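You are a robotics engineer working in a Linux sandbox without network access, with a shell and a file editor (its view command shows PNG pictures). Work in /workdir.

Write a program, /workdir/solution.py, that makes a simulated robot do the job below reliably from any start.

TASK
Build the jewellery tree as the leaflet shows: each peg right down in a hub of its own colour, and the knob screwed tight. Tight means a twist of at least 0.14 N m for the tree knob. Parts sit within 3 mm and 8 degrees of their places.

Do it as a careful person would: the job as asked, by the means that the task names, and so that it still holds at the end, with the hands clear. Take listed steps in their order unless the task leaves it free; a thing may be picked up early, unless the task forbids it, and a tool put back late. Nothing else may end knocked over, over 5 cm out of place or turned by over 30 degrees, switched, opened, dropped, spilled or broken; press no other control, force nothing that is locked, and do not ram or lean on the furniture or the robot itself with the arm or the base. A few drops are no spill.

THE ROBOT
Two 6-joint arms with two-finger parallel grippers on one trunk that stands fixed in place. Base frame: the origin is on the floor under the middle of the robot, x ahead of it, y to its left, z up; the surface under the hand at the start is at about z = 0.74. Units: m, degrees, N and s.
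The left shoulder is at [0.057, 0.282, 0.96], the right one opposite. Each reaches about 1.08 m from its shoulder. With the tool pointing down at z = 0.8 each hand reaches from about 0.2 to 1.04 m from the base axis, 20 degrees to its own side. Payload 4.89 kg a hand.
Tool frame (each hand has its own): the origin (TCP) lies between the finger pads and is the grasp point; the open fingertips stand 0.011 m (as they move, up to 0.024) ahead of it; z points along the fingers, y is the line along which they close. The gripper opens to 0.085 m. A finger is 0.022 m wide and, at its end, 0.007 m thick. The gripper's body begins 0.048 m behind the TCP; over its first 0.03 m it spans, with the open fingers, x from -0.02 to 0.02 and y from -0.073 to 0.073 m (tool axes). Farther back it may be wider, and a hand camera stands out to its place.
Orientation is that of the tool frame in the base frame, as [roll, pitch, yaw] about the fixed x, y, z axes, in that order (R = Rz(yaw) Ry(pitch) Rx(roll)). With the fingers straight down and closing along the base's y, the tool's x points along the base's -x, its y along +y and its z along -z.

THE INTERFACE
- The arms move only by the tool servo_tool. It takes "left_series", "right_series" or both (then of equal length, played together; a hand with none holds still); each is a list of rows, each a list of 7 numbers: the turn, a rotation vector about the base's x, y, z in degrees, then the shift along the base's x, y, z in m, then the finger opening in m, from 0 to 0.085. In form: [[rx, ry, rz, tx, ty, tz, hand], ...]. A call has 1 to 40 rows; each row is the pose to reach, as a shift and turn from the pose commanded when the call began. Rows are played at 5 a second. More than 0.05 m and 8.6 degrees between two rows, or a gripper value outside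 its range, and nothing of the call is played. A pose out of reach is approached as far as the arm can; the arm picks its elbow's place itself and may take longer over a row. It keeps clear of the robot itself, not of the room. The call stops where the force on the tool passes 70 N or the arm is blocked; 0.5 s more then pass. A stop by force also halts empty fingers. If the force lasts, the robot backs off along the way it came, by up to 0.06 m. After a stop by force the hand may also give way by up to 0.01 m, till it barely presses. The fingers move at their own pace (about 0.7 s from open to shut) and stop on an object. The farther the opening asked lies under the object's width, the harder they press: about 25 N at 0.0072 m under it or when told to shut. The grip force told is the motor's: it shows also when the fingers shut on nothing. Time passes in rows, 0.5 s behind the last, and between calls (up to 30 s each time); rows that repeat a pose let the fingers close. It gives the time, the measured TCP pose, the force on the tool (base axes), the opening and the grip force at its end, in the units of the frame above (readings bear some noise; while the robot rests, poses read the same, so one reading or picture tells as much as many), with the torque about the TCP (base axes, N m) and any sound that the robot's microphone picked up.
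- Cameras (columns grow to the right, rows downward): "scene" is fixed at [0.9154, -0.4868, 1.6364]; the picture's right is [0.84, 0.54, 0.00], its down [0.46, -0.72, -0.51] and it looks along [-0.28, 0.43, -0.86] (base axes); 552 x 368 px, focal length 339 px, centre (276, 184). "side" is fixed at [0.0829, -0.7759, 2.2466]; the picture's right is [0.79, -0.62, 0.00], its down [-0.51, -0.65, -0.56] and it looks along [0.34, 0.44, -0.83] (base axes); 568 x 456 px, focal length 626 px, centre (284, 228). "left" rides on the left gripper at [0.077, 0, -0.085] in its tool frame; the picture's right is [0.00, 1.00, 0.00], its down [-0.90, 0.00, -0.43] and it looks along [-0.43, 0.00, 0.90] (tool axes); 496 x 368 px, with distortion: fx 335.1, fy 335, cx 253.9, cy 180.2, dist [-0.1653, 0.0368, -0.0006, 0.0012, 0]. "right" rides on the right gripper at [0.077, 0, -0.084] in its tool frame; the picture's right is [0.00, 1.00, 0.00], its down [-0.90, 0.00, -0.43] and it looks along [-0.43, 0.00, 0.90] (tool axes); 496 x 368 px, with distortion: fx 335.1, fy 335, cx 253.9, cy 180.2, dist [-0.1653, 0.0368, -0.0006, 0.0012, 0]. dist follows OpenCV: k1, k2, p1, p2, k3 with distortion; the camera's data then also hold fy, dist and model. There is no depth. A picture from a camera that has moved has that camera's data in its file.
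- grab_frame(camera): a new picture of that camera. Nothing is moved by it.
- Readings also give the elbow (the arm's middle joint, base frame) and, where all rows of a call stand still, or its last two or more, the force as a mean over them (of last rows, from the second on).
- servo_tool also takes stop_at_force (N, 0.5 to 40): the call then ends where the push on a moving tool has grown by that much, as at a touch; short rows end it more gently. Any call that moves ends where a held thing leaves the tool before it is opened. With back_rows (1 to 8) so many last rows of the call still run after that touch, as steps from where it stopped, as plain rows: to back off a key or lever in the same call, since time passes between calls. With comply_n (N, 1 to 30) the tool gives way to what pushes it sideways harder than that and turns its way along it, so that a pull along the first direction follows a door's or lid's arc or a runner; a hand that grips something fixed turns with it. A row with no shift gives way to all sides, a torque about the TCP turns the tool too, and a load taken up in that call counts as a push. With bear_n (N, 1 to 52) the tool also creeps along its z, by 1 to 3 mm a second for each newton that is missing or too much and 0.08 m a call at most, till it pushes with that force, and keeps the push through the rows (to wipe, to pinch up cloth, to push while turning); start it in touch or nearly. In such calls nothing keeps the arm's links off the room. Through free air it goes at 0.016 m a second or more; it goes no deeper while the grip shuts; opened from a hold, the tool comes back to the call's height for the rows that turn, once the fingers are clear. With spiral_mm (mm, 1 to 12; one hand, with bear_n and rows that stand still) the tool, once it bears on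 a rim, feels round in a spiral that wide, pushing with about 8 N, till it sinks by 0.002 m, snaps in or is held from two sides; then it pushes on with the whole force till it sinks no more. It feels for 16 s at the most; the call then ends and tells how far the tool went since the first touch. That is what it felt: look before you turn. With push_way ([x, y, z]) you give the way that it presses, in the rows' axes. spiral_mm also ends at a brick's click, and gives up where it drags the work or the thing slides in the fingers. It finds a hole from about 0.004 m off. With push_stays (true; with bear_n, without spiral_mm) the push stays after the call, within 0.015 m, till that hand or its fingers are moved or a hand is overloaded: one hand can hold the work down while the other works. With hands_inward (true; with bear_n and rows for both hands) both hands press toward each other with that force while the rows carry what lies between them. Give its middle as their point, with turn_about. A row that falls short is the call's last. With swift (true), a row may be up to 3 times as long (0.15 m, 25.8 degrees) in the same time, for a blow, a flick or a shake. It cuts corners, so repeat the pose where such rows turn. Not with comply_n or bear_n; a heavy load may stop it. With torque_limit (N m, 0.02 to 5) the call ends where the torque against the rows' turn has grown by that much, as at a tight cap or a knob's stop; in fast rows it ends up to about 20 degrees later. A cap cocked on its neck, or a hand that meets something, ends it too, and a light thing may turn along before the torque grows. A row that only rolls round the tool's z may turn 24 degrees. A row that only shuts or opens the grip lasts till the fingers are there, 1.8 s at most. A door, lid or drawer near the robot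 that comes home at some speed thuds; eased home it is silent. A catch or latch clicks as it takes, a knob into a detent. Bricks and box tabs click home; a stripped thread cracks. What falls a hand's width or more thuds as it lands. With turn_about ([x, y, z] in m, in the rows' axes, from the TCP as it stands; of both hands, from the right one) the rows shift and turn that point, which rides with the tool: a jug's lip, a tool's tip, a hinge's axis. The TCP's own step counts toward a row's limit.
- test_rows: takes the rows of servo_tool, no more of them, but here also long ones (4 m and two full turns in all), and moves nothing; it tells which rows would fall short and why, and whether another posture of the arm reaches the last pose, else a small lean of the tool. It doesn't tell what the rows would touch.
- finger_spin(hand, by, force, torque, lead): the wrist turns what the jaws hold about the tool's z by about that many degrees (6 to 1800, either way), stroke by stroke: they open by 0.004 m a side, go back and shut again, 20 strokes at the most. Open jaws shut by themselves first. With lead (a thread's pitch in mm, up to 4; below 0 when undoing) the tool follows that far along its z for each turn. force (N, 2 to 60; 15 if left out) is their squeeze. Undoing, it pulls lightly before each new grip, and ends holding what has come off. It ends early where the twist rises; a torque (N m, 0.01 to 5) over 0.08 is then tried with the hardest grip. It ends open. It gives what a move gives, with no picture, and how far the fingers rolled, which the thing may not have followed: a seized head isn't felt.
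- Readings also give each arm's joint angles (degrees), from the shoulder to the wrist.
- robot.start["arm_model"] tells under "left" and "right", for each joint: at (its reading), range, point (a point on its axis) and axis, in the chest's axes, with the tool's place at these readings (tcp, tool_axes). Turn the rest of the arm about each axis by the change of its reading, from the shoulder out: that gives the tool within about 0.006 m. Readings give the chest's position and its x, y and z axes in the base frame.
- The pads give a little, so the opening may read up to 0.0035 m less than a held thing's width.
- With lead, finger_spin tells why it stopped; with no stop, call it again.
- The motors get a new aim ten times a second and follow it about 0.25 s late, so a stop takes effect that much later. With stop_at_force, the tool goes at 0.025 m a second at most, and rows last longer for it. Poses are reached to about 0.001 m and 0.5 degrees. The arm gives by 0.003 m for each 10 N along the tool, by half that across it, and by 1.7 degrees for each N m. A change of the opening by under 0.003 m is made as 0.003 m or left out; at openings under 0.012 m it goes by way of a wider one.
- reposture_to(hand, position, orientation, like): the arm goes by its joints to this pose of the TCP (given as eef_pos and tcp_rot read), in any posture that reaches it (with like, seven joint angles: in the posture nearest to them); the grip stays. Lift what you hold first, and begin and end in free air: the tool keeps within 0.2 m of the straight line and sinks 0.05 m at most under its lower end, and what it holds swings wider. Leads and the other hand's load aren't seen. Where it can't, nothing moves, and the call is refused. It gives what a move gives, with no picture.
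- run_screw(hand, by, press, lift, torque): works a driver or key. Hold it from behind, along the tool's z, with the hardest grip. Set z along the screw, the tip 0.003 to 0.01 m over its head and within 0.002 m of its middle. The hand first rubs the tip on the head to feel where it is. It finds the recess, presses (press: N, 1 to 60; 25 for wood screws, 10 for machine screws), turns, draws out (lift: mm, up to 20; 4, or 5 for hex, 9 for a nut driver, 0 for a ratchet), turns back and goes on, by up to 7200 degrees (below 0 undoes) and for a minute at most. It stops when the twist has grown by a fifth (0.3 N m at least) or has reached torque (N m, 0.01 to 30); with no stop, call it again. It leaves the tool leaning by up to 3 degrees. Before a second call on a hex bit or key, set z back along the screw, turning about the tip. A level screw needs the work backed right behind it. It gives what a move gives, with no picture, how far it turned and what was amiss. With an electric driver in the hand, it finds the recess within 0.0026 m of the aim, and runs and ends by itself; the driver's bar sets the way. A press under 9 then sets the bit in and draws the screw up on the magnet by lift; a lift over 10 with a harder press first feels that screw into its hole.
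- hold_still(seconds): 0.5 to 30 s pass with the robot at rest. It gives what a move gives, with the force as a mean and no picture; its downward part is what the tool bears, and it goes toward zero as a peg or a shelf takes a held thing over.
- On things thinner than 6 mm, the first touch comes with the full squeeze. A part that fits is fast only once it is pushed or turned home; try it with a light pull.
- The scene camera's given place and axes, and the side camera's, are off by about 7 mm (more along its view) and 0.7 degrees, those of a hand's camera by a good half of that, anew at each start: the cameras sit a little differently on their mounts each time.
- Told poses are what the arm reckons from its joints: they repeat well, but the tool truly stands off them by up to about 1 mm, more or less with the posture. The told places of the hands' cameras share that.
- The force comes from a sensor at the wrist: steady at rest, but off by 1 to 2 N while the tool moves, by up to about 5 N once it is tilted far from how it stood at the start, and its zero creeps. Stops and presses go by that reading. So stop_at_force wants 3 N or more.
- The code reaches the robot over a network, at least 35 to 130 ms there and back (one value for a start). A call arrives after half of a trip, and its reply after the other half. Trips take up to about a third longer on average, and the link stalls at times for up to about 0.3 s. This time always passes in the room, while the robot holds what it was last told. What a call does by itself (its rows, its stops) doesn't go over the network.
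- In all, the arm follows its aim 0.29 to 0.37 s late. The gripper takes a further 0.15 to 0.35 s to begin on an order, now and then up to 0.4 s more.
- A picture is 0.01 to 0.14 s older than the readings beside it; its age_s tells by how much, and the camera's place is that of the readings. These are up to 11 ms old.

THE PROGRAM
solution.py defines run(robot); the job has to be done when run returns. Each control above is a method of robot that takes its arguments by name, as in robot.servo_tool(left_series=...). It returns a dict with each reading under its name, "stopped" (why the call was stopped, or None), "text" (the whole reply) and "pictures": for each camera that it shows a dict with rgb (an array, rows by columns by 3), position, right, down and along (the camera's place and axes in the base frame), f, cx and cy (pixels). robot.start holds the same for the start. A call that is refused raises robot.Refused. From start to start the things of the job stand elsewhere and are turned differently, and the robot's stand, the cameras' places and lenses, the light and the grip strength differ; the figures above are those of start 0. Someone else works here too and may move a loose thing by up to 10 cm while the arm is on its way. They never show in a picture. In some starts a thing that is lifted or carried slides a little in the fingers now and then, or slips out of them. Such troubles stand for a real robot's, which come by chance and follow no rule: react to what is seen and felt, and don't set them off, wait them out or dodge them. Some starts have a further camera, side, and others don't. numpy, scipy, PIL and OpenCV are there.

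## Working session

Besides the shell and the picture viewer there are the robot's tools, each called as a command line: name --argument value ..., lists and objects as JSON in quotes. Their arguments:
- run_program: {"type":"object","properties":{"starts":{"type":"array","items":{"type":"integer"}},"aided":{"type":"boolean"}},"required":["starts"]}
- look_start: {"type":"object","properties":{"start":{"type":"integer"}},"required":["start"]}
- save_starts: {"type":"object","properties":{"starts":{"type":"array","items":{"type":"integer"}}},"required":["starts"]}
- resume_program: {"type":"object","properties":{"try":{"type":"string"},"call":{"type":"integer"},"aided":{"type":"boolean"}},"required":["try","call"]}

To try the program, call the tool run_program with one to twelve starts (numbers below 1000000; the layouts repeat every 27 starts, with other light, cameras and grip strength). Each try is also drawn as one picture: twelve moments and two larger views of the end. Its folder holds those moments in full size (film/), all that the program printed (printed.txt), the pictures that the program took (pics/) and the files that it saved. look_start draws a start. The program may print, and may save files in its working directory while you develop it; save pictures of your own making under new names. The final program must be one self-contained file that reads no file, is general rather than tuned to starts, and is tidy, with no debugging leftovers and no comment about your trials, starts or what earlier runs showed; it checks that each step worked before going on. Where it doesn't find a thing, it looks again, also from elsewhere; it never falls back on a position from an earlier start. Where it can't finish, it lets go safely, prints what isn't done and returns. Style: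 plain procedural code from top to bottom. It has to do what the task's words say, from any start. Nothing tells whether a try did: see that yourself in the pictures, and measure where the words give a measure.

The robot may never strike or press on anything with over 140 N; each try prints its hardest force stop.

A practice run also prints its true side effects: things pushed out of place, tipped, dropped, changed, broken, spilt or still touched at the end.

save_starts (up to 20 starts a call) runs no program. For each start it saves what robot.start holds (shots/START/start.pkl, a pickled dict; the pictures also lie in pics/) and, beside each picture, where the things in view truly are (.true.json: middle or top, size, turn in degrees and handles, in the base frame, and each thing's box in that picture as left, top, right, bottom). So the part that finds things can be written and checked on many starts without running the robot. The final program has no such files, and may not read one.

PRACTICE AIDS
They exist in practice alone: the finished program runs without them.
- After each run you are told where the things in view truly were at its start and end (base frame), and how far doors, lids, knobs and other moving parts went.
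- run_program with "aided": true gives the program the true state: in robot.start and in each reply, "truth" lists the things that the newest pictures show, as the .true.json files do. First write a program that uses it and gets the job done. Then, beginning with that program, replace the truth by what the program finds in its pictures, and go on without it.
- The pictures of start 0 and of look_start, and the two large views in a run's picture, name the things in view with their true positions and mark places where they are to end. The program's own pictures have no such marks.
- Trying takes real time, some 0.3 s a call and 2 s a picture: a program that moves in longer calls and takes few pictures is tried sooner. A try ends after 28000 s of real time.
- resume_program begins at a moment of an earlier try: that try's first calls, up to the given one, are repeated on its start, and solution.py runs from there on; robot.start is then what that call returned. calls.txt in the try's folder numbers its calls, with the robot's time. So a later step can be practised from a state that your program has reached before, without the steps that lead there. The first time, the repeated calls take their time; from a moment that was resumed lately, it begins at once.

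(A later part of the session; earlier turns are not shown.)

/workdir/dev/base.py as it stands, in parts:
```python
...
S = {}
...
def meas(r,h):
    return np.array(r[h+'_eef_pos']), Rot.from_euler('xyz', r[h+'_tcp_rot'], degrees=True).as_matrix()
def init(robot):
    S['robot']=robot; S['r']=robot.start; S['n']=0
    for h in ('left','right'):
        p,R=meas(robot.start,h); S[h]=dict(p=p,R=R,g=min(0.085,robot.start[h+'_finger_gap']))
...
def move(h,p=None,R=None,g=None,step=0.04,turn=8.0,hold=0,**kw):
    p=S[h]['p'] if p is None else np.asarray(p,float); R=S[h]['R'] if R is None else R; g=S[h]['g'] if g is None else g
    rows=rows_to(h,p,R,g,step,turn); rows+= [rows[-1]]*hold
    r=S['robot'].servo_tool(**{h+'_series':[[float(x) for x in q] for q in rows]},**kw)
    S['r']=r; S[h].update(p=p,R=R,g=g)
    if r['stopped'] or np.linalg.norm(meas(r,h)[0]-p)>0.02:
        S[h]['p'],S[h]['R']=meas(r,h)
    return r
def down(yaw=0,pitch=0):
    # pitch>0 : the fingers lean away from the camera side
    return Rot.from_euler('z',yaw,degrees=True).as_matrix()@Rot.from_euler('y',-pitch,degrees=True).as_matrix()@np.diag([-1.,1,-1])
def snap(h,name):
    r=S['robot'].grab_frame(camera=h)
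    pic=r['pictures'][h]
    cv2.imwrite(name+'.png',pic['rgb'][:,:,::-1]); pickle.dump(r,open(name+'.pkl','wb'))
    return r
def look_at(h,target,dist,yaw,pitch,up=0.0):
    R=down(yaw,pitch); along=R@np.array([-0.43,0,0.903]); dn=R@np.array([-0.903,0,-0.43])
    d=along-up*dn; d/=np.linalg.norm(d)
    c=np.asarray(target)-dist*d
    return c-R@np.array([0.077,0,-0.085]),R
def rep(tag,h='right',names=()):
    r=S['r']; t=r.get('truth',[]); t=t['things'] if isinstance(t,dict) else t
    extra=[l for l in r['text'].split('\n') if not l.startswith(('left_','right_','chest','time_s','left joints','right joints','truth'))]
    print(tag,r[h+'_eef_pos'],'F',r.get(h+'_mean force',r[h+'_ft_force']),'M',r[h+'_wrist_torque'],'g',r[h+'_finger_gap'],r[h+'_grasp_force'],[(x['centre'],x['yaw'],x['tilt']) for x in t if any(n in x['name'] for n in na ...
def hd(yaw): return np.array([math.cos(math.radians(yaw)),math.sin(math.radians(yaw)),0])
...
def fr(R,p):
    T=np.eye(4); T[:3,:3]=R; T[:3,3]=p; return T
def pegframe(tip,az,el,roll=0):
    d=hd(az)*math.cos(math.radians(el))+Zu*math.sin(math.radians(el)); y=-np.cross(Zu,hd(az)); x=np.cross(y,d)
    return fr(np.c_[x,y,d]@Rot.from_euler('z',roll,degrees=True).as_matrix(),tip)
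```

View /workdir/tmp/s0.png

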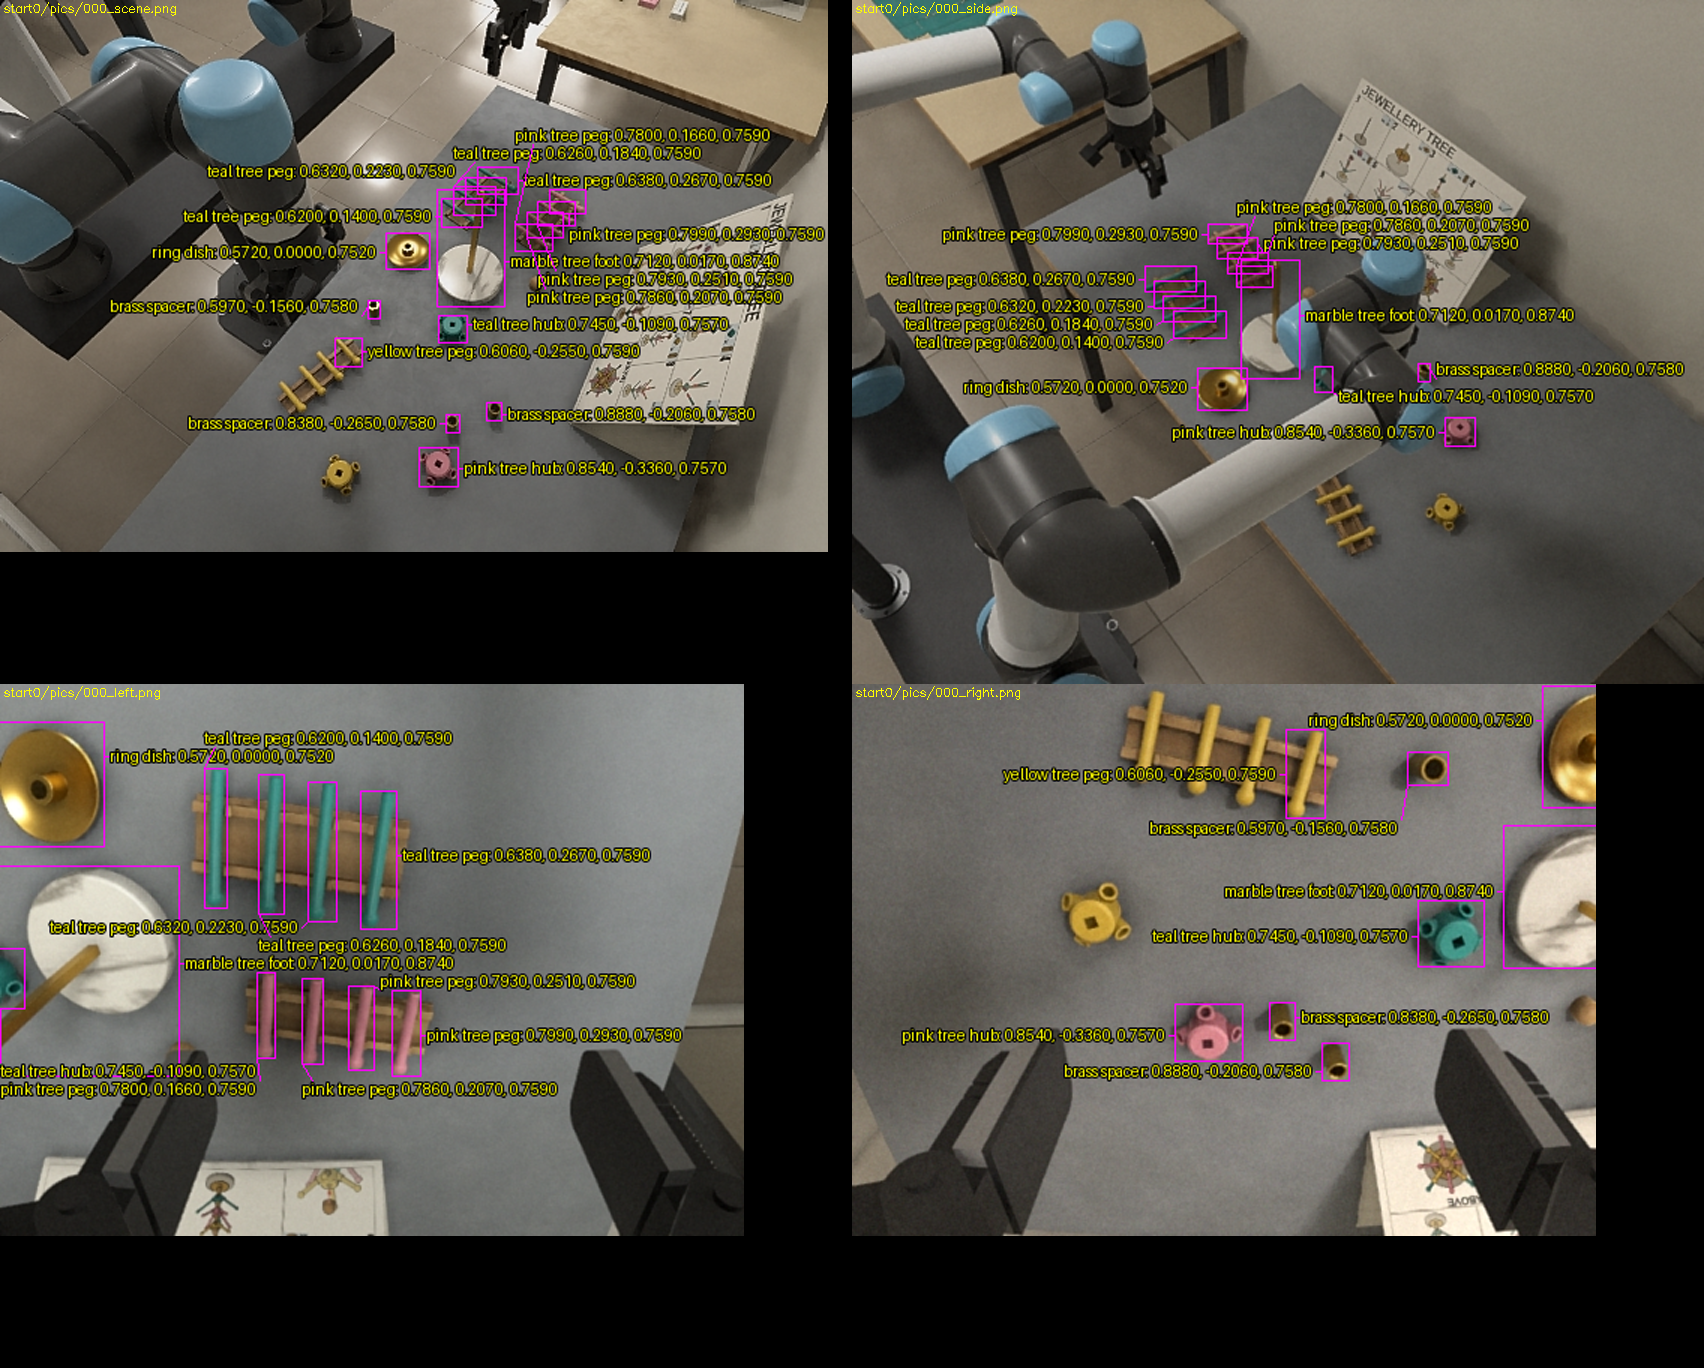

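```bash
cd /workdir; for f in e4 e5 e6 e7; do echo "## $f"; cat dev/$f.py; done; sed -n 95,125p runs/013_start0/calls.txt | cut -c1-200; ls runs/013_start0; tail -30 runs/012_start0/printed.txt | cut -c1-250
```

```text
## e4
def run(robot):
    init(robot)
    h='right'; N=('foot','yellow tree peg')
    hub=np.array([0.7273,-0.4342,0.741]); w=13.1
    g=hub-0.0074*hd(w)+0.037*Zu
    move(h,g+0.08*Zu,down(w,45),g=0.06); move(h,g+0.02*Zu,hold=2); snap(h,'a0')
    move(h,g,step=0.005,hold=2); rep('at hub')
    move(h,g=0.0,hold=4); rep('grip'); snap(h,'a1')
    move(h,g+0.3*Zu); 
    rod=np.array([0.7113,0.0177,1.008]); w=2.2
    g=rod-0.0074*hd(w)+0.037*Zu
    move(h,g+0.03*Zu,down(w,45)); move(h,g+0.004*Zu,hold=3); rep('over',names=N[:1]); snap(h,'a2')
    p,R=look_at('left',rod+[0,0,0.01],0.22,-90,55,0.15)
    move('left',p,R,hold=2); snap('left','a3')
    for d in (0.002,0.006,0.010,0.014,0.018,0.022,0.03,0.05):
        move(h,g-d*Zu,step=0.002,hold=3,stop_at_force=5); rep('down %g'%d,names=N[:1])
        if S['r']['stopped']: snap('left','a4'); return
    snap('left','a4')
    move('left',[0.55,0.4,1.1],down(0))
    move(h,g-0.24*Zu,step=0.01,hold=3,stop_at_force=6); rep('low',names=N[:1])
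    move(h,g-0.255*Zu,step=0.002,hold=3,stop_at_force=6); rep('seat',names=N[:1])
    move(h,g=0.06,hold=3); rep('open',names=N[:1])
    move(h,S[h]['p']-0.04*hd(w)+0.05*Zu,hold=2); snap(h,'a5')
## e5
def run(robot):
    init(robot)
    h='right'; N=('foot','yellow tree peg')
    tip=np.array([0.5729,-0.2465,0.759]); az=-13.5
    move(h,[0.6,-0.15,0.95],down(80,0),g=0.03)
    R=down(az+180,42); p=tip+0.036*hd(az)-0.008*Zu-R@[0.011,0,0.024]
    move(h,p+0.08*Zu,R); move(h,p+0.02*Zu,hold=2); snap(h,'b0')
    move(h,p,step=0.004,hold=2,stop_at_force=5); rep('at',names=N)
    move(h,g=0.0,hold=4); rep('grip',names=N); snap(h,'b1')
    G=np.linalg.inv(fr(R,p))@pegframe(tip,az,0)
    move(h,p+0.12*Zu); rep('up',names=N)
    hub=np.array([0.7115,0.0178,0.7626]); az=-132.3
    mouth=hub+0.0283*hd(az)+0.0212*Zu
    def at(d):
        T=pegframe(mouth,az,40,-35); T[:3,3]-=d*T[:3,2]; T=T@np.linalg.inv(G); return T[:3,3],T[:3,:3]
    p,R=at(-0.06); print(p,R)
    move(h,p,R)
    move(h,*at(-0.003),hold=3); rep('before',names=N); snap(h,'b2')
    p,R=look_at('left',mouth,0.25,-50,35,0.15); print(p)
    p,R=look_at('left',mouth,0.2,-20,30,0.15); print(p)
    move('left',p+[0,0,0.1],R); move('left',p,R,hold=2); snap('left','b3')
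    for d in np.arange(0,0.036,0.002):
        move(h,*at(d),step=0.001,hold=3); rep('in %.3f'%d,names=N)
        if np.linalg.norm(S['r']['right_ft_force'])>32: break
    snap('left','b4'); snap(h,'b5')
    move(h,g=0.03,hold=3); rep('open',names=N); snap('left','b6')
## e6
def run(robot):
    init(robot)
    h='right'; N=('foot',)
    move('left',[0.55,0.4,1.1],down(0))
    rod=np.array([0.7116,0.0180,1.008]); seat=0.7626
    for name,xy,w,w2,gap,zc,H in (('dish',(0.5721,0.0010),10,10,0.024,0.009,0.024),('sp',(0.8372,-0.2639),0,10,0.021,0.010,0.036),('teal',(0.7446,-0.1082),29,2.4,0.04,0.014,0.034),
        ('sp',(0.8874,-0.2050),0,10,0.021,0.010,0.036),('pink',(0.8537,-0.3352),49.5,47.4,0.04,0.014,0.034),('sp',(0.597,-0.155),0,10,0.021,0.010,0.036),('yel',(0.7273,-0.4342),13.1,2.4,0.04,0.014,0.034)):
        c=np.array([0.011,0,0.0215 if gap>0.03 else 0.0235])
        R=down(w,45); g=np.array([*xy,0.741+zc])-R@c
        move(h,[*g[:2],1.06],R,g=gap+0.02); move(h,g+0.02*Zu); move(h,g,step=0.007,hold=1)
        move(h,g=0.0,hold=4); rep(name+' grip'); snap(h,name+'0')
        move(h,g+0.29*Zu)
        R=down(w2,45); g=rod+zc*Zu-R@c
        move(h,g+0.025*Zu,R); move(h,g+0.004*Zu,hold=2); snap(h,name+'1')
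        F0=np.array(S['r']['right_mean force']); off=np.zeros(3)
        for d in (0.012,0.015,0.017,0.019,0.022,0.03,0.06,0.1,0.14,0.18,0.22):
            if d>1.008-seat-0.004: break
            move(h,g+off-d*Zu,step=0.006,hold=3); F=np.array(S['r']['right_mean force'])-F0
            print(name,d,F.round(1),(off*1000).round(1)); off[:2]+=F[:2]/5000
            if F[2]>18: return
        move(h,g+off-(1.008-seat-0.004)*Zu,step=0.008,hold=1)
        move(h,g+off-(1.008-seat+0.004)*Zu,step=0.001,hold=1,stop_at_force=6); seat=S['r']['right_eef_pos'][2]-(g[2]-1.008); print('seat',seat); seat+=H
        move(h,g=gap+0.02,hold=3)
        move(h,S[h]['p']-0.06*hd(w2)+0.02*Zu,hold=1); snap(h,name+'2')
        move(h,[*S[h]['p'][:2],1.07])
## e7
def run(robot):
    init(robot); h='right'; S[h]['g']=0.0; N=('pink tree hub',)
    g=S[h]['p'].copy()
    move(h,g+0.29*Zu); rep('up',names=N)
    R=down(47.4,45); g=np.array([0.7116,0.0180,1.008+0.014])-R@[0.011,0,0.0215]
    move(h,g+0.025*Zu,R); rep('carry',names=N)
    move(h,hold=3); rep('still',names=N)
95 164.8 s servo_tool
96 165.9 s servo_tool
97 168.4 s servo_tool
98 170.4 s servo_tool
99 171.7 s servo_tool
100 171.8 s grab_frame
101 173.2 s servo_tool
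102 176.3 s servo_tool
103 178.4 s servo_tool
104 179.9 s servo_tool
105 182.1 s servo_tool
106 182.2 s grab_frame
107 184.2 s servo_tool
108 186.9 s servo_tool
109 188.2 s servo_tool
110 188.2 s grab_frame
111 190.1 s servo_tool
112 191.6 s servo_tool
113 193.1 s servo_tool
114 194.6 s servo_tool
115 196.0 s servo_tool
116 197.7 s servo_tool
calls.txt
dish0.pkl
dish0.png
dish1.pkl
dish1.png
dish2.pkl
dish2.png
film
film.png
pics
pink0.pkl
pink0.png
pink1.pkl
pink1.png
printed.txt
solution.py
sp0.pkl
sp0.png
sp1.pkl
sp1.png
sp2.pkl
sp2.png
teal0.pkl
teal0.png
teal1.pkl
teal1.png
teal2.pkl
teal2.png
dish grip [0.563, -0.0005, 0.7742] F [0.32, -0.46, 0.65] M [0.05, -0.07, 0.04] g 0.0242 24.8 [] 
on [0.7021, 0.016, 1.0126] F [-1.91, -2.16, -0.81] M [-0.05, -0.04, -0.04] g 0.0242 24.2 [([0.712, 0.017, 0.874], 3.0, 0)] 
seat [0.7024, 0.0157, 0.8884] F [-0.6, -1.6, -2.3] M [0.09, -0.12, 0.07] g 0.0242 25.3 [([0.712, 0.017, 0.874], 3.0, 0)] ["stopped in row 17 (right hand): the force on the tool changed by as much as was asked; the commanded pose now lies on the row's
0.8550048160490641
sp grip [0.8289, -0.2627, 0.7747] F [-0.05, 0.47, 0.14] M [-0.01, -0.11, -0.02] g 0.0203 24.4 [] 
on [0.703, 0.0161, 1.0269] F [0.4, -0.4, -0.4] M [0.02, -0.16, 0.02] g 0.0203 24.8 [([0.712, 0.017, 0.874], 3.0, 0)] ["stopped in row 14 (right hand): the force on the tool changed by as much as was asked; the commanded pose now lies on the row's lin
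```

```bash
cd /workdir; cat > dev/e9.py <<'EOF'
def run(robot):
    init(robot)
    h='right'; N=('foot',)
    rod=np.array([0.7114,0.0173,1.008]); seat=0.893
    for name,xy,w,w2,gap,zc,H in (('pink',(0.8537,-0.3352),49.5,47.4,0.04,0.014,0.034),('sp',(0.597,-0.155),0,10,0.021,0.010,0.036),('yel',(0.7273,-0.4342),13.1,2.4,0.04,0.014,0.034)):
        for attempt in range(3):
            c=np.array([0.011,0,0.0215 if gap>0.03 else 0.0235])
            R=down(w,45); g=np.array([*xy,0.741+zc])-R@c
            move(h,[*g[:2],1.06],R,g=gap+0.02); move(h,g+0.02*Zu); move(h,g,step=0.007,hold=1)
            move(h,g=0.0,hold=4); rep(name+' grip')
            R=down(w2,45); g2=rod+zc*Zu-R@c
            ok=not move(h,g+0.29*Zu)['stopped'] and not move(h,g2+0.025*Zu,R)['stopped']
            if ok: break
            rep('lost',names=('pink tree hub',))
            move(h,[0.7,-0.3,1.1],down(0),g=0.085)
            t=snap(h,'x')['truth']; t=t['things'] if isinstance(t,dict) else t
            t=[x for x in t if x['name']=='pink tree hub'][0]; print(t)
            xy=(t['centre'][0]-0.0003,t['centre'][1]+0.0008); w=(t['yaw']+45)%90
        g=g2
        move(h,g+0.004*Zu,hold=2)
        F0=np.array(S['r']['right_mean force']); off=np.zeros(3)
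        for d in (0.012,0.015,0.017,0.019,0.022,0.03,0.06,0.1,0.14,0.18,0.22):
            if d>1.008-seat-0.004: break
            move(h,g+off-d*Zu,step=0.006,hold=3); F=np.array(S['r']['right_mean force'])-F0
            off[:2]+=F[:2]/5000
            if F[2]>18: print('stuck',d,F); return
        move(h,g+off-(1.008-seat-0.004)*Zu,step=0.008,hold=1)
        move(h,g+off-(1.008-seat+0.004)*Zu,step=0.001,hold=1,stop_at_force=6); seat=S['r']['right_eef_pos'][2]-(g[2]-1.008); print('seat',seat,off); seat+=H
        move(h,g=gap+0.02,hold=3)
        move(h,S[h]['p']-0.06*hd(w2)+0.02*Zu,hold=1); snap(h,name+'2')
        move(h,[*S[h]['p'][:2],1.07]); rep('done',names=N)
EOF
cat dev/base.py dev/e9.py > solution.py
```

```text
(no output)
```

resume_program --try "013_start0" --call 101 --aided true

```text
start 0: the program ran to its end; ended at 292 s after 67 calls; force stops 0; side effects: none; picture: runs/016_start0/film.png
truly, at the start (base frame, m): marble tree foot middle [0.712, 0.017, 0.874], turned 2.0 degrees; ring dish middle [0.572, 0.0, 0.752], turned 99.0 degrees; brass spacer middle [0.838, -0.265, 0.758], turned -9.0 degrees; teal tree peg middle [0.638, 0.267, 0.759], turned -98.0 degrees; teal tree peg middle [0.632, 0.223, 0.759], turned -98.0 degrees; teal tree peg middle [0.626, 0.184, 0.759], turned -98.0 degrees; teal tree peg middle [0.62, 0.14, 0.759], turned -98.0 degrees; teal tree hub middle [0.745, -0.109, 0.757], turned 119.0 degrees; brass spacer middle [0.597, -0.156, 0.758], turned -48.0 degrees; pink tree peg middle [0.799, 0.293, 0.759], turned -99.0 degrees; pink tree peg middle [0.793, 0.251, 0.759], turned -99.0 degrees; pink tree peg middle [0.786, 0.207, 0.759], turned -99.0 degrees; pink tree peg middle [0.78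, 0.166, 0.759], turned -99.0 degrees; pink tree hub middle [0.854, -0.336, 0.757], turned -85.0 degrees; brass spacer middle [0.888, -0.206, 0.758], turned 10.0 degrees; yellow tree peg middle [0.606, -0.255, 0.759], turned -103.0 degrees
truly, at the end (base frame, m): marble tree foot middle [0.712, 0.017, 0.874], turned 3.0 degrees; ring dish middle [0.712, 0.017, 0.774], turned 99.0 degrees; teal tree peg middle [0.638, 0.267, 0.759], turned -98.0 degrees; teal tree peg middle [0.632, 0.223, 0.759], turned -98.0 degrees; teal tree peg middle [0.626, 0.184, 0.759], turned -98.0 degrees; teal tree peg middle [0.62, 0.14, 0.759], turned -98.0 degrees; teal tree hub middle [0.712, 0.017, 0.839], turned 92.0 degrees; brass spacer middle [0.712, 0.017, 0.944], turned -38.0 degrees; pink tree peg middle [0.799, 0.293, 0.759], turned -99.0 degrees; pink tree peg middle [0.793, 0.251, 0.759], turned -99.0 degrees; pink tree peg middle [0.786, 0.207, 0.759], turned -99.0 degrees; pink tree peg middle [0.78, 0.166, 0.759], turned -99.0 degrees; pink tree hub middle [0.712, 0.017, 0.909], turned -88.0 degrees; brass spacer middle [0.712, 0.018, 0.874], turned 20.0 degrees; yellow tree peg middle [0.606, -0.255, 0.759], turned -103.0 degrees; yellow tree peg middle [0.597, -0.296, 0.759], turned -103.0 degrees
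pink grip [0.8485, -0.3407, 0.7777] F [-0.21, -1.7, -0.09] M [0.22, -0.07, 0.15] g 0.0378 25.0 [] 
lost [0.8486, -0.3406, 1.0421] F [0.4, -2.0, -0.5] M [0.24, -0.05, 0.17] g 0.0 19.2 [([0.856, -0.334, 0.757], -86.0, 0)] ['heard: thud', 'stopped in row 8 (right hand): the held thing left the tool; the commanded pose is now the measured one']
{'name': 'pink tree hub', 'centre': [0.856, -0.334, 0.757], 'size': [0.068, 0.068, 0.034], 'yaw': -86.0, 'tilt': 0, 'foot_top_z': [0.74, 0.774]}
pink grip [0.851, -0.3389, 0.7779] F [0.75, -1.72, -0.55] M [0.27, -0.05, 0.2] g 0.0378 24.4 [] 
seat 0.8929190296114371 [ 0.000596 -0.000188  0.      ]
done [0.6664, -0.0326, 1.0701] F [-0.3, -2.4, -0.8] M [0.31, -0.15, 0.14] g 0.0601 0.2 [([0.712, 0.017, 0.874], 3.0, 0)] 
sp grip [0.5881, -0.155, 0.7756] F [0.03, -0.11, 0.12] M [0.04, -0.06, 0.02] g 0.0207 24.6 [] 
seat 0.926404816049064 [ 0.000168 -0.000592  0.      ]
done [0.6439, 0.0052, 1.0701] F [-0.2, -0.2, -1.2] M [0.05, -0.22, 0.01] g 0.041 0.1 [([0.712, 0.017, 0.874], 3.0, 0)] 
yel grip [0.7203, -0.4357, 0.7782] F [-0.07, -0.02, 0.0] M [0.03, -0.11, 0.03] g 0.0378 24.5 [] 
seat 0.9633190296114371 [ 0.000254 -0.000502  0.      ]
done [0.6447, 0.0141, 1.0697] F [-0.2, -0.1, -1.5] M [0.06, -0.24, 0.01] g 0.0601 0.2 [([0.712, 0.017, 0.874], 3.0, 0)]
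```

```bash
cd /workdir; tail -3 runs/016_start0/calls.txt; cat > dev/e10.py <<'EOF'
def run(robot):
    init(robot)
    h='right'; N=('foot',)
    tips=[np.array([0.5729,-0.2465,0.759]),np.array([0.5729-0.0094,-0.2465-0.041,0.759])]; az0=-13.5
    for tip,az,hz,roll in ((tips[0],-132.4,0.962,0),(tips[1],137.6-270+45,0.892,-25)):
        move(h,[0.55,-0.2,1.07]); 
        move(h,[0.6,-0.25,1.0],down(80,0),g=0.03)
        R=down(az0+180,42); p=tip+0.036*hd(az0)-0.008*Zu-R@[0.011,0,0.024]
        move(h,p+0.08*Zu,R); move(h,p+0.02*Zu,hold=2)
        move(h,p,step=0.004,hold=2,stop_at_force=5); rep('at',names=N)
        move(h,g=0.0,hold=4); rep('grip',names=N); snap(h,'b1')
        G=np.linalg.inv(fr(R,p))@pegframe(tip,az0,0)
        move(h,p+0.3*Zu); rep('up',names=N)
        hub=np.array([0.7116,0.0168,hz+0.0006])
        mouth=hub+0.0283*hd(az)+0.0212*Zu
        def at(d):
            T=pegframe(mouth,az,40,roll); T[:3,3]-=d*T[:3,2]; T=T@np.linalg.inv(G); return T[:3,3],T[:3,:3]
        p,R=at(-0.06); print(p,R)
        move(h,p,R)
        move(h,*at(-0.003),hold=3); rep('before',names=N); snap(h,'b2%g'%hz)
        F0=np.array(S['r']['right_mean force']); A=pegframe(mouth,az,40,0)[:3,:3]
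        p,R=look_at('left',mouth,0.22,-42,35,0.15); print(p)
        move('left',p+[0,0,0.1],R); move('left',p,R,hold=2); snap('left','b3%g'%hz)
        for d in np.arange(0,0.036,0.002):
            move(h,*at(d),step=0.001,hold=3); F=(np.array(S['r']['right_mean force'])-F0)@A
            t=S['r']['truth']; t=t['things'] if isinstance(t,dict) else t
            print('in %.3f'%d,F.round(1),((meas(S['r'],h)[0]-at(0)[0])@A*1000).round(1),[(x['centre'],x['yaw'],x['tilt']) for x in t if 'foot' in x['name']])
            if np.linalg.norm(F)>34: break
        snap('left','b4%g'%hz); snap(h,'b5%g'%hz)
        move(h,*at(d-0.008),step=0.002,hold=2); rep('back',names=N)
        move(h,g=0.03,hold=3); rep('open',names=N); snap('left','b6%g'%hz)
        move(h,S[h]['p']-0.05*S[h]['R'][:,2]+0.02*Zu)
        move('left',S['left']['p']+[0,0.1,0.1])
EOF
cat dev/base.py dev/e10.py > solution.py
```

```text
166 290.8 s servo_tool
167 290.8 s grab_frame
168 291.9 s servo_tool
```

resume_program --try "016_start0" --call 168 --aided true

```text
start 0: the program ran to its end; ended at 426 s after 78 calls; force stops 1, the hardest at 80 N; side effects: none; picture: runs/017_start0/film.png
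truly, at the start (base frame, m): marble tree foot middle [0.712, 0.017, 0.874], turned 2.0 degrees; ring dish middle [0.572, 0.0, 0.752], turned 99.0 degrees; brass spacer middle [0.838, -0.265, 0.758], turned -9.0 degrees; teal tree peg middle [0.638, 0.267, 0.759], turned -98.0 degrees; teal tree peg middle [0.632, 0.223, 0.759], turned -98.0 degrees; teal tree peg middle [0.626, 0.184, 0.759], turned -98.0 degrees; teal tree peg middle [0.62, 0.14, 0.759], turned -98.0 degrees; teal tree hub middle [0.745, -0.109, 0.757], turned 119.0 degrees; brass spacer middle [0.597, -0.156, 0.758], turned -48.0 degrees; pink tree peg middle [0.799, 0.293, 0.759], turned -99.0 degrees; pink tree peg middle [0.793, 0.251, 0.759], turned -99.0 degrees; pink tree peg middle [0.786, 0.207, 0.759], turned -99.0 degrees; pink tree peg middle [0.78, 0.166, 0.759], turned -99.0 degrees; pink tree hub middle [0.854, -0.336, 0.757], turned -85.0 degrees; brass spacer middle [0.888, -0.206, 0.758], turned 10.0 degrees; yellow tree peg middle [0.606, -0.255, 0.759], turned -103.0 degrees
truly, at the end (base frame, m): marble tree foot middle [0.712, 0.017, 0.874], turned 3.0 degrees; ring dish middle [0.712, 0.017, 0.774], turned 99.0 degrees; brass spacer middle [0.712, 0.018, 0.804], turned 3.0 degrees; teal tree peg middle [0.638, 0.267, 0.759], turned -98.0 degrees; teal tree peg middle [0.632, 0.223, 0.759], turned -98.0 degrees; teal tree peg middle [0.626, 0.184, 0.759], turned -98.0 degrees; teal tree peg middle [0.62, 0.14, 0.759], turned -98.0 degrees; teal tree hub middle [0.712, 0.017, 0.839], turned 92.0 degrees; brass spacer middle [0.597, -0.156, 0.758], turned -48.0 degrees; pink tree peg middle [0.799, 0.293, 0.759], turned -99.0 degrees; pink tree peg middle [0.793,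 0.251, 0.759], turned -99.0 degrees; pink tree peg middle [0.786, 0.207, 0.759], turned -99.0 degrees; pink tree peg middle [0.78, 0.166, 0.759], turned -99.0 degrees; pink tree hub middle [0.641, -0.044, 0.757], turned 174.0 degrees; brass spacer middle [0.712, 0.018, 0.874], turned 20.0 degrees; yellow tree peg middle [0.578, -0.152, 0.746], turned 151.0 degrees
 ['stops so far: 1, the hardest at 80 N']
grip [0.6057, -0.2982, 0.7761] F [-0.01, -2.57, 0.63] M [0.25, 0.02, -0.19] g 0.0097 24.5 [([0.712, 0.017, 0.874], 3.0, 0)] ['stops so far: 1, the hardest at 80 N']
up [0.6057, -0.2985, 1.076] F [-0.4, -2.0, 0.3] M [0.16, -0.02, -0.16] g 0.0097 24.7 [([0.712, 0.017, 0.874], 3.0, 0)] ['stops so far: 1, the hardest at 80 N']
[ 0.72329916 -0.08063206  0.99251434] [[-0.23898838 -0.91769783 -0.31735664]
 [-0.97093371  0.2302613   0.0653258 ]
 [ 0.01312561  0.32374437 -0.94605354]]
before [0.7205, -0.0383, 0.9558] F [-0.17, -1.61, 0.28] M [0.23, -0.03, -0.05] g 0.0097 24.6 [([0.712, 0.017, 0.874], 3.0, 0)] ['stops so far: 1, the hardest at 80 N']
[0.66727388 0.02959646 1.02398689]
in 0.000 [ 0.4 -0.1 -0.4] [-1.2  1.1  1.2] [([0.712, 0.017, 0.874], 3.0, 0)]
in 0.002 [ 0.1  0.2 -0.3] [-0.4  1.4 -1.2] [([0.712, 0.017, 0.874], 3.0, 0)]
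in 0.004 [ 0.3  0.1 -0.5] [-0.8  0.9 -3.3] [([0.712, 0.017, 0.874], 3.0, 0)]
in 0.006 [ 0.  -0.6 -0.3] [-1.   1.4 -4.6] [([0.712, 0.017, 0.874], 3.0, 0)]
in 0.008 [-0.2 -0.4  0.1] [-1.   1.  -6.7] [([0.712, 0.017, 0.874], 3.0, 0)]
in 0.010 [-0.2  0.   0.1] [-1.1  1.1 -9.2] [([0.712, 0.017, 0.874], 3.0, 0)]
in 0.012 [ 0.1  0.3 -0.3] [ -1.3   1.6 -10.5] [([0.712, 0.017, 0.874], 3.0, 0)]
in 0.014 [-0.3 -0.4 -0.3] [ -0.8   1.8 -13.2] [([0.712, 0.017, 0.874], 3.0, 0)]
in 0.016 [-0.8  0.2 -0.1] [ -1.2   1.4 -15.3] [([0.712, 0.017, 0.874], 3.0, 0)]
in 0.018 [-0.5  0.1  0.2] [ -1.4   1.9 -16.6] [([0.712, 0.017, 0.874], 3.0, 0)]
in 0.020 [-0.4 -0.1 -0.1] [ -1.3   1.8 -19.5] [([0.712, 0.017, 0.874], 3.0, 0)]
in 0.022 [-0.5  0.1 -0.2] [ -1.2   1.5 -21.1] [([0.712, 0.017, 0.874], 3.0, 0)]
in 0.024 [ 0.1 -0.3  0. ] [ -1.3   1.4 -23.1] [([0.712, 0.017, 0.874], 3.0, 0)]
in 0.026 [ 0.4 -0.3 -0.4] [ -1.3   1.8 -24.2] [([0.712, 0.017, 0.874], 3.0, 0)]
in 0.028 [-0.4 -0.1 -0.5] [ -1.5   1.9 -27.4] [([0.712, 0.017, 0.874], 3.0, 0)]
in 0.030 [-0.2  0.4  2.9] [ -1.7   1.6 -28.1] [([0.712, 0.017, 0.874], 3.0, 0)]
in 0.032 [-0.   0.9  7.7] [ -1.6   1.4 -28.2] [([0.712, 0.017, 0.874], 3.0, 0)]
in 0.034 [ 0.4  0.4 10.6] [ -1.5   1.5 -28.3] [([0.712, 0.017, 0.874], 3.0, 0)]
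back [0.7189, -0.0163, 0.9367] F [-0.24, -1.49, -0.72] M [0.19, 0.01, -0.05] g 0.0097 24.0 [([0.712, 0.017, 0.874], 3.0, 0)] ['stops so far: 1, the hardest at 80 N']
open [0.7189, -0.0163, 0.9367] F [-0.23, -1.41, -0.67] M [0.19, 0.03, -0.06] g 0.0296 0.0 [([0.712, 0.017, 0.874], 3.0, 0)] ['heard: thud, thud', 'stops so far: 1, the hardest at 80 N']
```

```bash
cd /workdir; head -30 runs/017_start0/printed.txt | cut -c1-260; sed -n '100,125p;165,176p' runs/017_start0/calls.txt
```

```text
at [0.6147, -0.2568, 0.776] F [-0.64, -2.33, 0.77] M [0.19, -0.08, -0.19] g 0.0296 0.1 [([0.712, 0.017, 0.874], 3.0, 0)] ['stops so far: 1, the hardest at 80 N']
grip [0.6147, -0.2569, 0.776] F [-0.76, -2.35, 0.88] M [0.2, -0.07, -0.19] g 0.0097 24.6 [([0.712, 0.017, 0.874], 3.0, 0)] ['stops so far: 1, the hardest at 80 N']
up [0.6151, -0.2569, 1.0752] F [-0.4, -2.4, 0.6] M [0.21, -0.04, -0.2] g 0.0097 24.6 [([0.712, 0.017, 0.874], 3.0, 0)] ['stops so far: 1, the hardest at 80 N']
[ 0.64630942 -0.05470231  1.06374853] [[-6.73891621e-01 -7.38455341e-01  2.35328140e-02]
 [-7.38005494e-01  6.74302388e-01  2.57717197e-02]
 [-3.48994967e-02 -9.64736781e-17 -9.99390827e-01]]
before [0.6749, -0.0229, 1.0262] F [-0.29, -0.16, 0.0] M [0.07, -0.07, 0.02] g 0.0097 25.1 [([0.712, 0.017, 0.874], 3.0, 0)] ['stops so far: 1, the hardest at 80 N']
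[0.64690735 0.03696904 1.09398689]
in 0.000 [-0.8 -0.7  0.4] [-1.1 -0.4 -0.1] [([0.712, 0.017, 0.874], 3.0, 0)]
in 0.002 [-0.3 -0.7  0.5] [-1.2  0.2 -1.9] [([0.712, 0.017, 0.874], 3.0, 0)]
in 0.004 [-0.5 -0.3  0.4] [-1.4 -0.3 -4.2] [([0.712, 0.017, 0.874], 3.0, 0)]
in 0.006 [ 0.  -1.1  0.2] [-1.4  0.3 -5.8] [([0.712, 0.017, 0.874], 3.0, 0)]
in 0.008 [-0.7 -0.2  0.6] [-0.7 -0.3 -7.8] [([0.712, 0.017, 0.874], 3.0, 0)]
in 0.010 [-0.7 -0.   0.4] [ -1.5   0.6 -10. ] [([0.712, 0.017, 0.874], 3.0, 0)]
in 0.012 [-0.9 -0.7  0.3] [ -0.9  -0.1 -12. ] [([0.712, 0.017, 0.874], 3.0, 0)]
in 0.014 [-0.5 -0.1  0.8] [ -1.6  -0.4 -13.9] [([0.712, 0.017, 0.874], 3.0, 0)]
in 0.016 [-0.1 -0.1  0.2] [ -1.1  -0.2 -15.9] [([0.712, 0.017, 0.874], 3.0, 0)]
in 0.018 [-0.9 -0.6  0.4] [ -1.   -0.3 -17.4] [([0.712, 0.017, 0.874], 3.0, 0)]
in 0.020 [-0.3  0.2  0.1] [ -1.5   0.1 -20.4] [([0.712, 0.017, 0.874], 3.0, 0)]
in 0.022 [-0.6  0.3  0.5] [ -1.4  -0.3 -21.5] [([0.712, 0.017, 0.874], 3.0, 0)]
in 0.024 [-0.9  0.  -0. ] [ -1.5   0.3 -23.3] [([0.712, 0.017, 0.874], 3.0, 0)]
in 0.026 [-1.  -0.2  0.2] [ -1.9  -0.2 -25.9] [([0.712, 0.017, 0.874], 3.0, 0)]
in 0.028 [-1.7 -0.8  3.9] [ -1.9  -0.  -26.2] [([0.712, 0.017, 0.874], 3.0, 0)]
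in 0.030 [-2.1 -0.4  4.6] [ -1.7  -0.1 -28.6] [([0.712, 0.017, 0.874], 2.0, 0)]
in 0.032 [-2.4  0.4  4.7] [ -2.3  -0.5 -30.6] [([0.713, 0.018, 0.875], 3.0, 1)]
in 0.034 [-2.4 -0.1  5. ] [ -2.1  -0.3 -32.3] [([0.714, 0.019, 0.875], 3.0, 1)]
back [0.69, -0.0074, 1.0072] F [-0.2, -0.81, -0.62] M [0.13, 0.02, 0.01] g 0.0097 24.6 [([0.712, 0.017, 0.874], 3.0, 0)] ['stops so far: 1, the hardest at 80 N']
open [0.69, -0.0073, 1.0072] F [-0.05, -0.91, -0.57] M [0.15, -0.04, 0.01] g 0.0296 0.1 [([0.712, 0.017, 0.874], 3.0, 0)] ['heard: thud, thud', 'stops so far: 1, the hardest at 80 N']
at [0.6057, -0.2982, 0.776] F [-0.4, -2.21, 0.52] M [0.18, -0.07, -0.16] g 0.0296 0.3 [([0.712, 0.017, 0.874], 3.0, 0)] ['stops so far: 1, the hardest at 80 N']
grip [0.6057, -0.2982, 0.7761] F [-0.01, -2.57, 0.63] M [0.25, 0.02, -0.19] g 0.0097 24.5 [([0.712, 0.017, 0.874], 3.0, 0)] ['stops so far: 1, the hardest at 80 N']
100 171.8 s grab_frame
101 173.2 s servo_tool
102 176.3 s servo_tool
103 178.4 s servo_tool
104 179.9 s servo_tool
105 182.1 s servo_tool
106 184.4 s servo_tool
107 187.8 s servo_tool
108 187.8 s grab_frame
109 190.5 s servo_tool
110 192.6 s servo_tool
111 194.1 s servo_tool
112 196.7 s servo_tool
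113 199.0 s servo_tool
114 201.7 s servo_tool
115 203.1 s servo_tool
116 205.0 s servo_tool
117 206.5 s servo_tool
118 207.9 s servo_tool
119 209.4 s servo_tool
120 210.9 s servo_tool
121 212.6 s servo_tool
122 215.0 s servo_tool
123 216.5 s servo_tool
124 217.8 s servo_tool
125 219.6 s servo_tool
165 291.9 s servo_tool
166 293.2 s servo_tool
167 293.2 s grab_frame
168 294.3 s servo_tool
169 296.4 s servo_tool
170 299.5 s servo_tool
171 302.5 s servo_tool
172 304.0 s servo_tool
173 306.3 s servo_tool
174 308.6 s servo_tool
175 308.7 s grab_frame
176 311.9 s servo_tool
```

View /workdir/runs/017_start0/film.png

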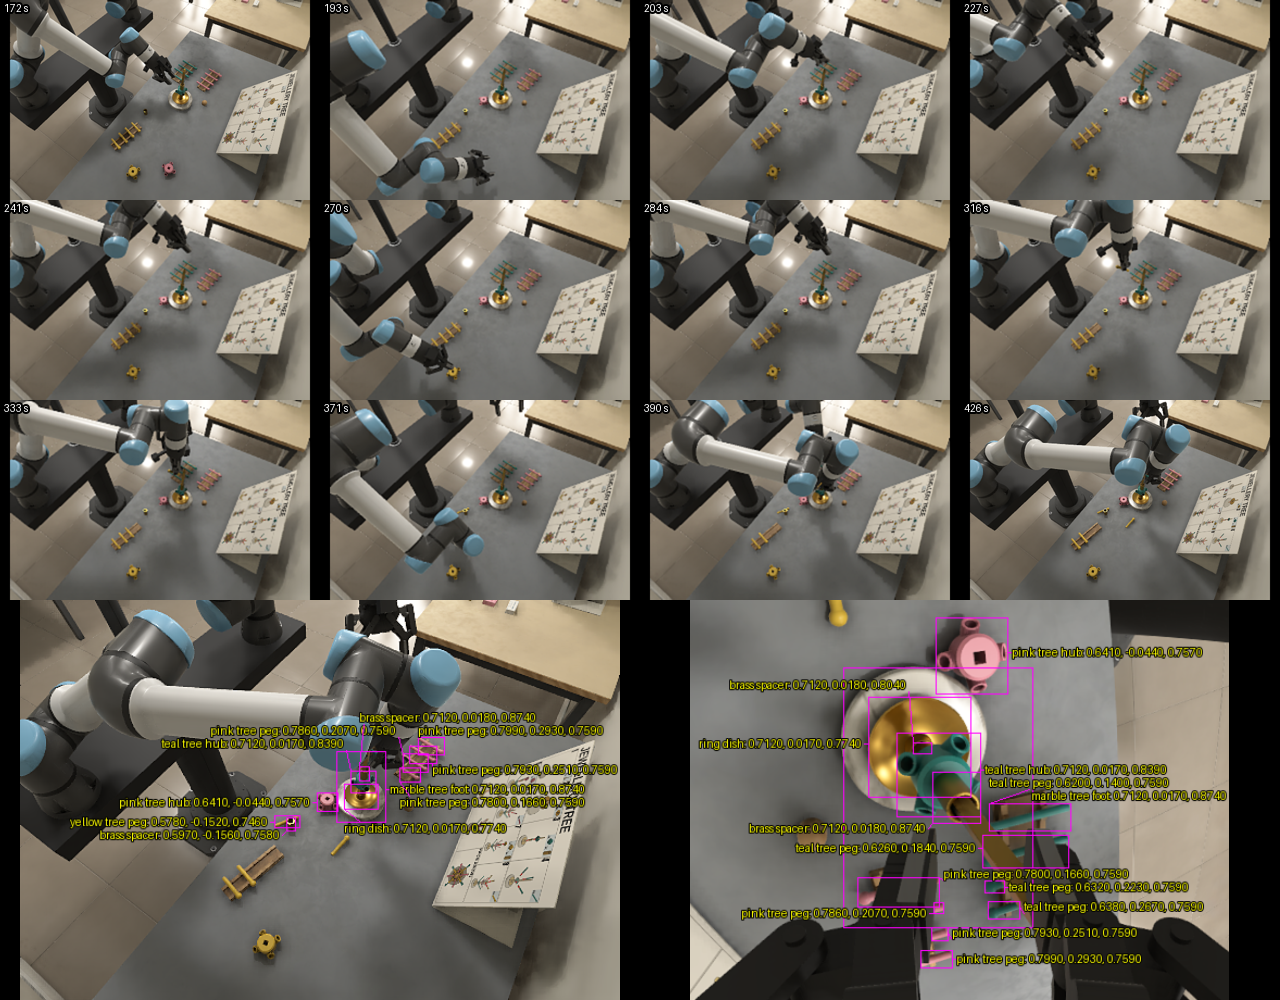

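```bash
cd /workdir; python3 - <<'EOF'
a=open('dev/e9.py').read().replace('def run(robot):','def stack(robot):')
b=open('dev/e10.py').read().replace('def run(robot):\n    init(robot)\n','def pegs(robot):\n')
c='''
def knob(robot):
    h='right'; N=('foot',)
    move('left',[0.55,0.4,1.1],down(0))
    move(h,[0.7,-0.15,1.1],down(0),g=0.05); move(h,[0.85,-0.1,1.05],down(30))
    k=np.array([0.8365,0.0715,0.766])
    move(h,[0.86,0.05,1.0],down(30)); move(h,k+0.06*Zu,down(30),hold=2); snap(h,'k0'); move(h,k,step=0.008,hold=1); move(h,g=0.0,hold=4); rep('knob grip'); snap(h,'k1')
    move(h,k+0.06*Zu); move(h,[0.85,0.07,1.06]); 
    g=np.array([0.7116,0.0168,1.008+0.026])
    move(h,g+0.03*Zu,down(0)); move(h,g+0.004*Zu,hold=2); snap(h,'k2')
    p,R=look_at('left',g-0.026*Zu,0.2,-80,55,0.15); move('left',p+0.05*Zu,R); move('left',p,R,hold=2); snap('left','k3')
    move(h,g-0.015*Zu,step=0.001,hold=1,stop_at_force=4); rep('touch',names=N); snap('left','k4')
    for i in range(5):
        r=robot.finger_spin(hand=h,by=1800,force=15,torque=0.2,lead=1.25); S['r']=r; S[h]['p'],S[h]['R']=meas(r,h); rep('spin',names=N); print({k:v for k,v in r.items() if not k.startswith(('left','right','chest','truth','text'))}); snap('left','k5%d'%i)
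def run(robot):
    stack(robot); pegs(robot); knob(robot)
'''
open('solution.py','w').write(open('dev/base.py').read()+a+b+c)
open('dev/e11.py','w').write(a+b+c)
EOF
```

```text
(no output)
```

resume_program --try "013_start0" --call 101 --aided true

```text
start 0: the program ran to its end; ended at 448 s after 167 calls; force stops 0; side effects: tree foot is still touched; picture: runs/018_start0/film.png
truly, at the start (base frame, m): marble tree foot middle [0.712, 0.017, 0.874], turned 2.0 degrees; ring dish middle [0.572, 0.0, 0.752], turned 99.0 degrees; brass spacer middle [0.838, -0.265, 0.758], turned -9.0 degrees; teal tree peg middle [0.638, 0.267, 0.759], turned -98.0 degrees; teal tree peg middle [0.632, 0.223, 0.759], turned -98.0 degrees; teal tree peg middle [0.626, 0.184, 0.759], turned -98.0 degrees; teal tree peg middle [0.62, 0.14, 0.759], turned -98.0 degrees; teal tree hub middle [0.745, -0.109, 0.757], turned 119.0 degrees; brass spacer middle [0.597, -0.156, 0.758], turned -48.0 degrees; pink tree peg middle [0.799, 0.293, 0.759], turned -99.0 degrees; pink tree peg middle [0.793, 0.251, 0.759], turned -99.0 degrees; pink tree peg middle [0.786, 0.207, 0.759], turned -99.0 degrees; pink tree peg middle [0.78, 0.166, 0.759], turned -99.0 degrees; pink tree hub middle [0.854, -0.336, 0.757], turned -85.0 degrees; brass spacer middle [0.888, -0.206, 0.758], turned 10.0 degrees; yellow tree peg middle [0.606, -0.255, 0.759], turned -103.0 degrees
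truly, at the end (base frame, m): marble tree foot middle [0.71, 0.017, 0.874], turned 0.0 degrees; ring dish middle [0.71, 0.017, 0.774], turned 97.0 degrees; teal tree peg middle [0.638, 0.267, 0.759], turned -98.0 degrees; teal tree peg middle [0.632, 0.223, 0.759], turned -98.0 degrees; teal tree peg middle [0.626, 0.184, 0.759], turned -98.0 degrees; teal tree peg middle [0.62, 0.14, 0.759], turned -98.0 degrees; teal tree hub middle [0.71, 0.017, 0.839], turned 90.0 degrees; brass spacer middle [0.71, 0.017, 0.944], turned -41.0 degrees; pink tree peg middle [0.799, 0.293, 0.759], turned -99.0 degrees; pink tree peg middle [0.793, 0.251, 0.759], turned -99.0 degrees; pink tree peg middle [0.786, 0.207, 0.759], turned -99.0 degrees; pink tree peg middle [0.78, 0.166, 0.759], turned -99.0 degrees; pink tree hub middle [0.71, 0.017, 0.909], turned -89.0 degrees; brass spacer middle [0.71, 0.018, 0.874], turned 18.0 degrees; yellow tree peg middle [0.68, -0.013, 0.994], turned 144.0 degrees; yellow tree peg middle [0.71, -0.029, 0.926], turned 175.0 degrees
ed in row 10 (right hand): the force on the tool changed by as much as was asked; the commanded pose now lies on the row's line, as far along as the tool got"]
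spin [0.7116, 0.017, 1.0319] F [-0.05, -0.73, -0.46] M [0.13, -0.02, 0.04] g 0.0 15.7 [([0.71, 0.017, 0.874], 0.0, 0)] ['hardest press of base, trunk or arm so far: 76 N', 'stops so far: 1', 'fingers rolled: 0.0', 'strokes: 0', 'stopped: the jaws are shut, and hold nothing']
{'stopped': 'the jaws are shut, and hold nothing', 'time_s': 438.8, 'hardest press of base, trunk or arm so far': '76 N', 'stops so far': 1, 'fingers rolled': 0.0, 'strokes': 0, 'pictures': {}}
spin [0.7116, 0.017, 1.0319] F [-0.01, -0.72, -0.46] M [0.1, 0.02, 0.04] g 0.0 16.2 [([0.71, 0.017, 0.874], 0.0, 0)] ['hardest press of base, trunk or arm so far: 76 N', 'stops so far: 1', 'fingers rolled: 0.0', 'strokes: 0', 'stopped: the jaws are shut, and hold nothing']
{'stopped': 'the jaws are shut, and hold nothing', 'time_s': 441.1, 'hardest press of base, trunk or arm so far': '76 N', 'stops so far': 1, 'fingers rolled': 0.0, 'strokes': 0, 'pictures': {}}
spin [0.7116, 0.017, 1.0319] F [0.0, -0.69, -0.46] M [0.1, 0.01, 0.04] g 0.0 16.2 [([0.71, 0.017, 0.874], 0.0, 0)] ['hardest press of base, trunk or arm so far: 76 N', 'stops so far: 1', 'fingers rolled: 0.0', 'strokes: 0', 'stopped: the jaws are shut, and hold nothing']
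{'stopped': 'the jaws are shut, and hold nothing', 'time_s': 443.3, 'hardest press of base, trunk or arm so far': '76 N', 'stops so far': 1, 'fingers rolled': 0.0, 'strokes': 0, 'pictures': {}}
spin [0.7116, 0.017, 1.0319] F [-0.02, -0.75, -0.45] M [0.09, 0.0, 0.04] g 0.0 15.7 [([0.71, 0.017, 0.874], 0.0, 0)] ['hardest press of base, trunk or arm so far: 76 N', 'stops so far: 1', 'fingers rolled: 0.0', 'strokes: 0', 'stopped: the jaws are shut, and hold nothing']
{'stopped': 'the jaws are shut, and hold nothing', 'time_s': 445.5, 'hardest press of base, trunk or arm so far': '76 N', 'stops so far': 1, 'fingers rolled': 0.0, 'strokes': 0, 'pictures': {}}
spin [0.7116, 0.017, 1.0319] F [0.0, -0.79, -0.42] M [0.14, -0.04, 0.04] g 0.0 15.7 [([0.71, 0.017, 0.874], 0.0, 0)] ['hardest press of base, trunk or arm so far: 76 N', 'stops so far: 1', 'fingers rolled: 0.0', 'strokes: 0', 'stopped: the jaws are shut, and hold nothing']
{'stopped': 'the jaws are shut, and hold nothing', 'time_s': 447.8, 'hardest press of base, trunk or arm so far': '76 N', 'stops so far': 1, 'fingers rolled': 0.0, 'strokes': 0, 'pictures': {}}
```

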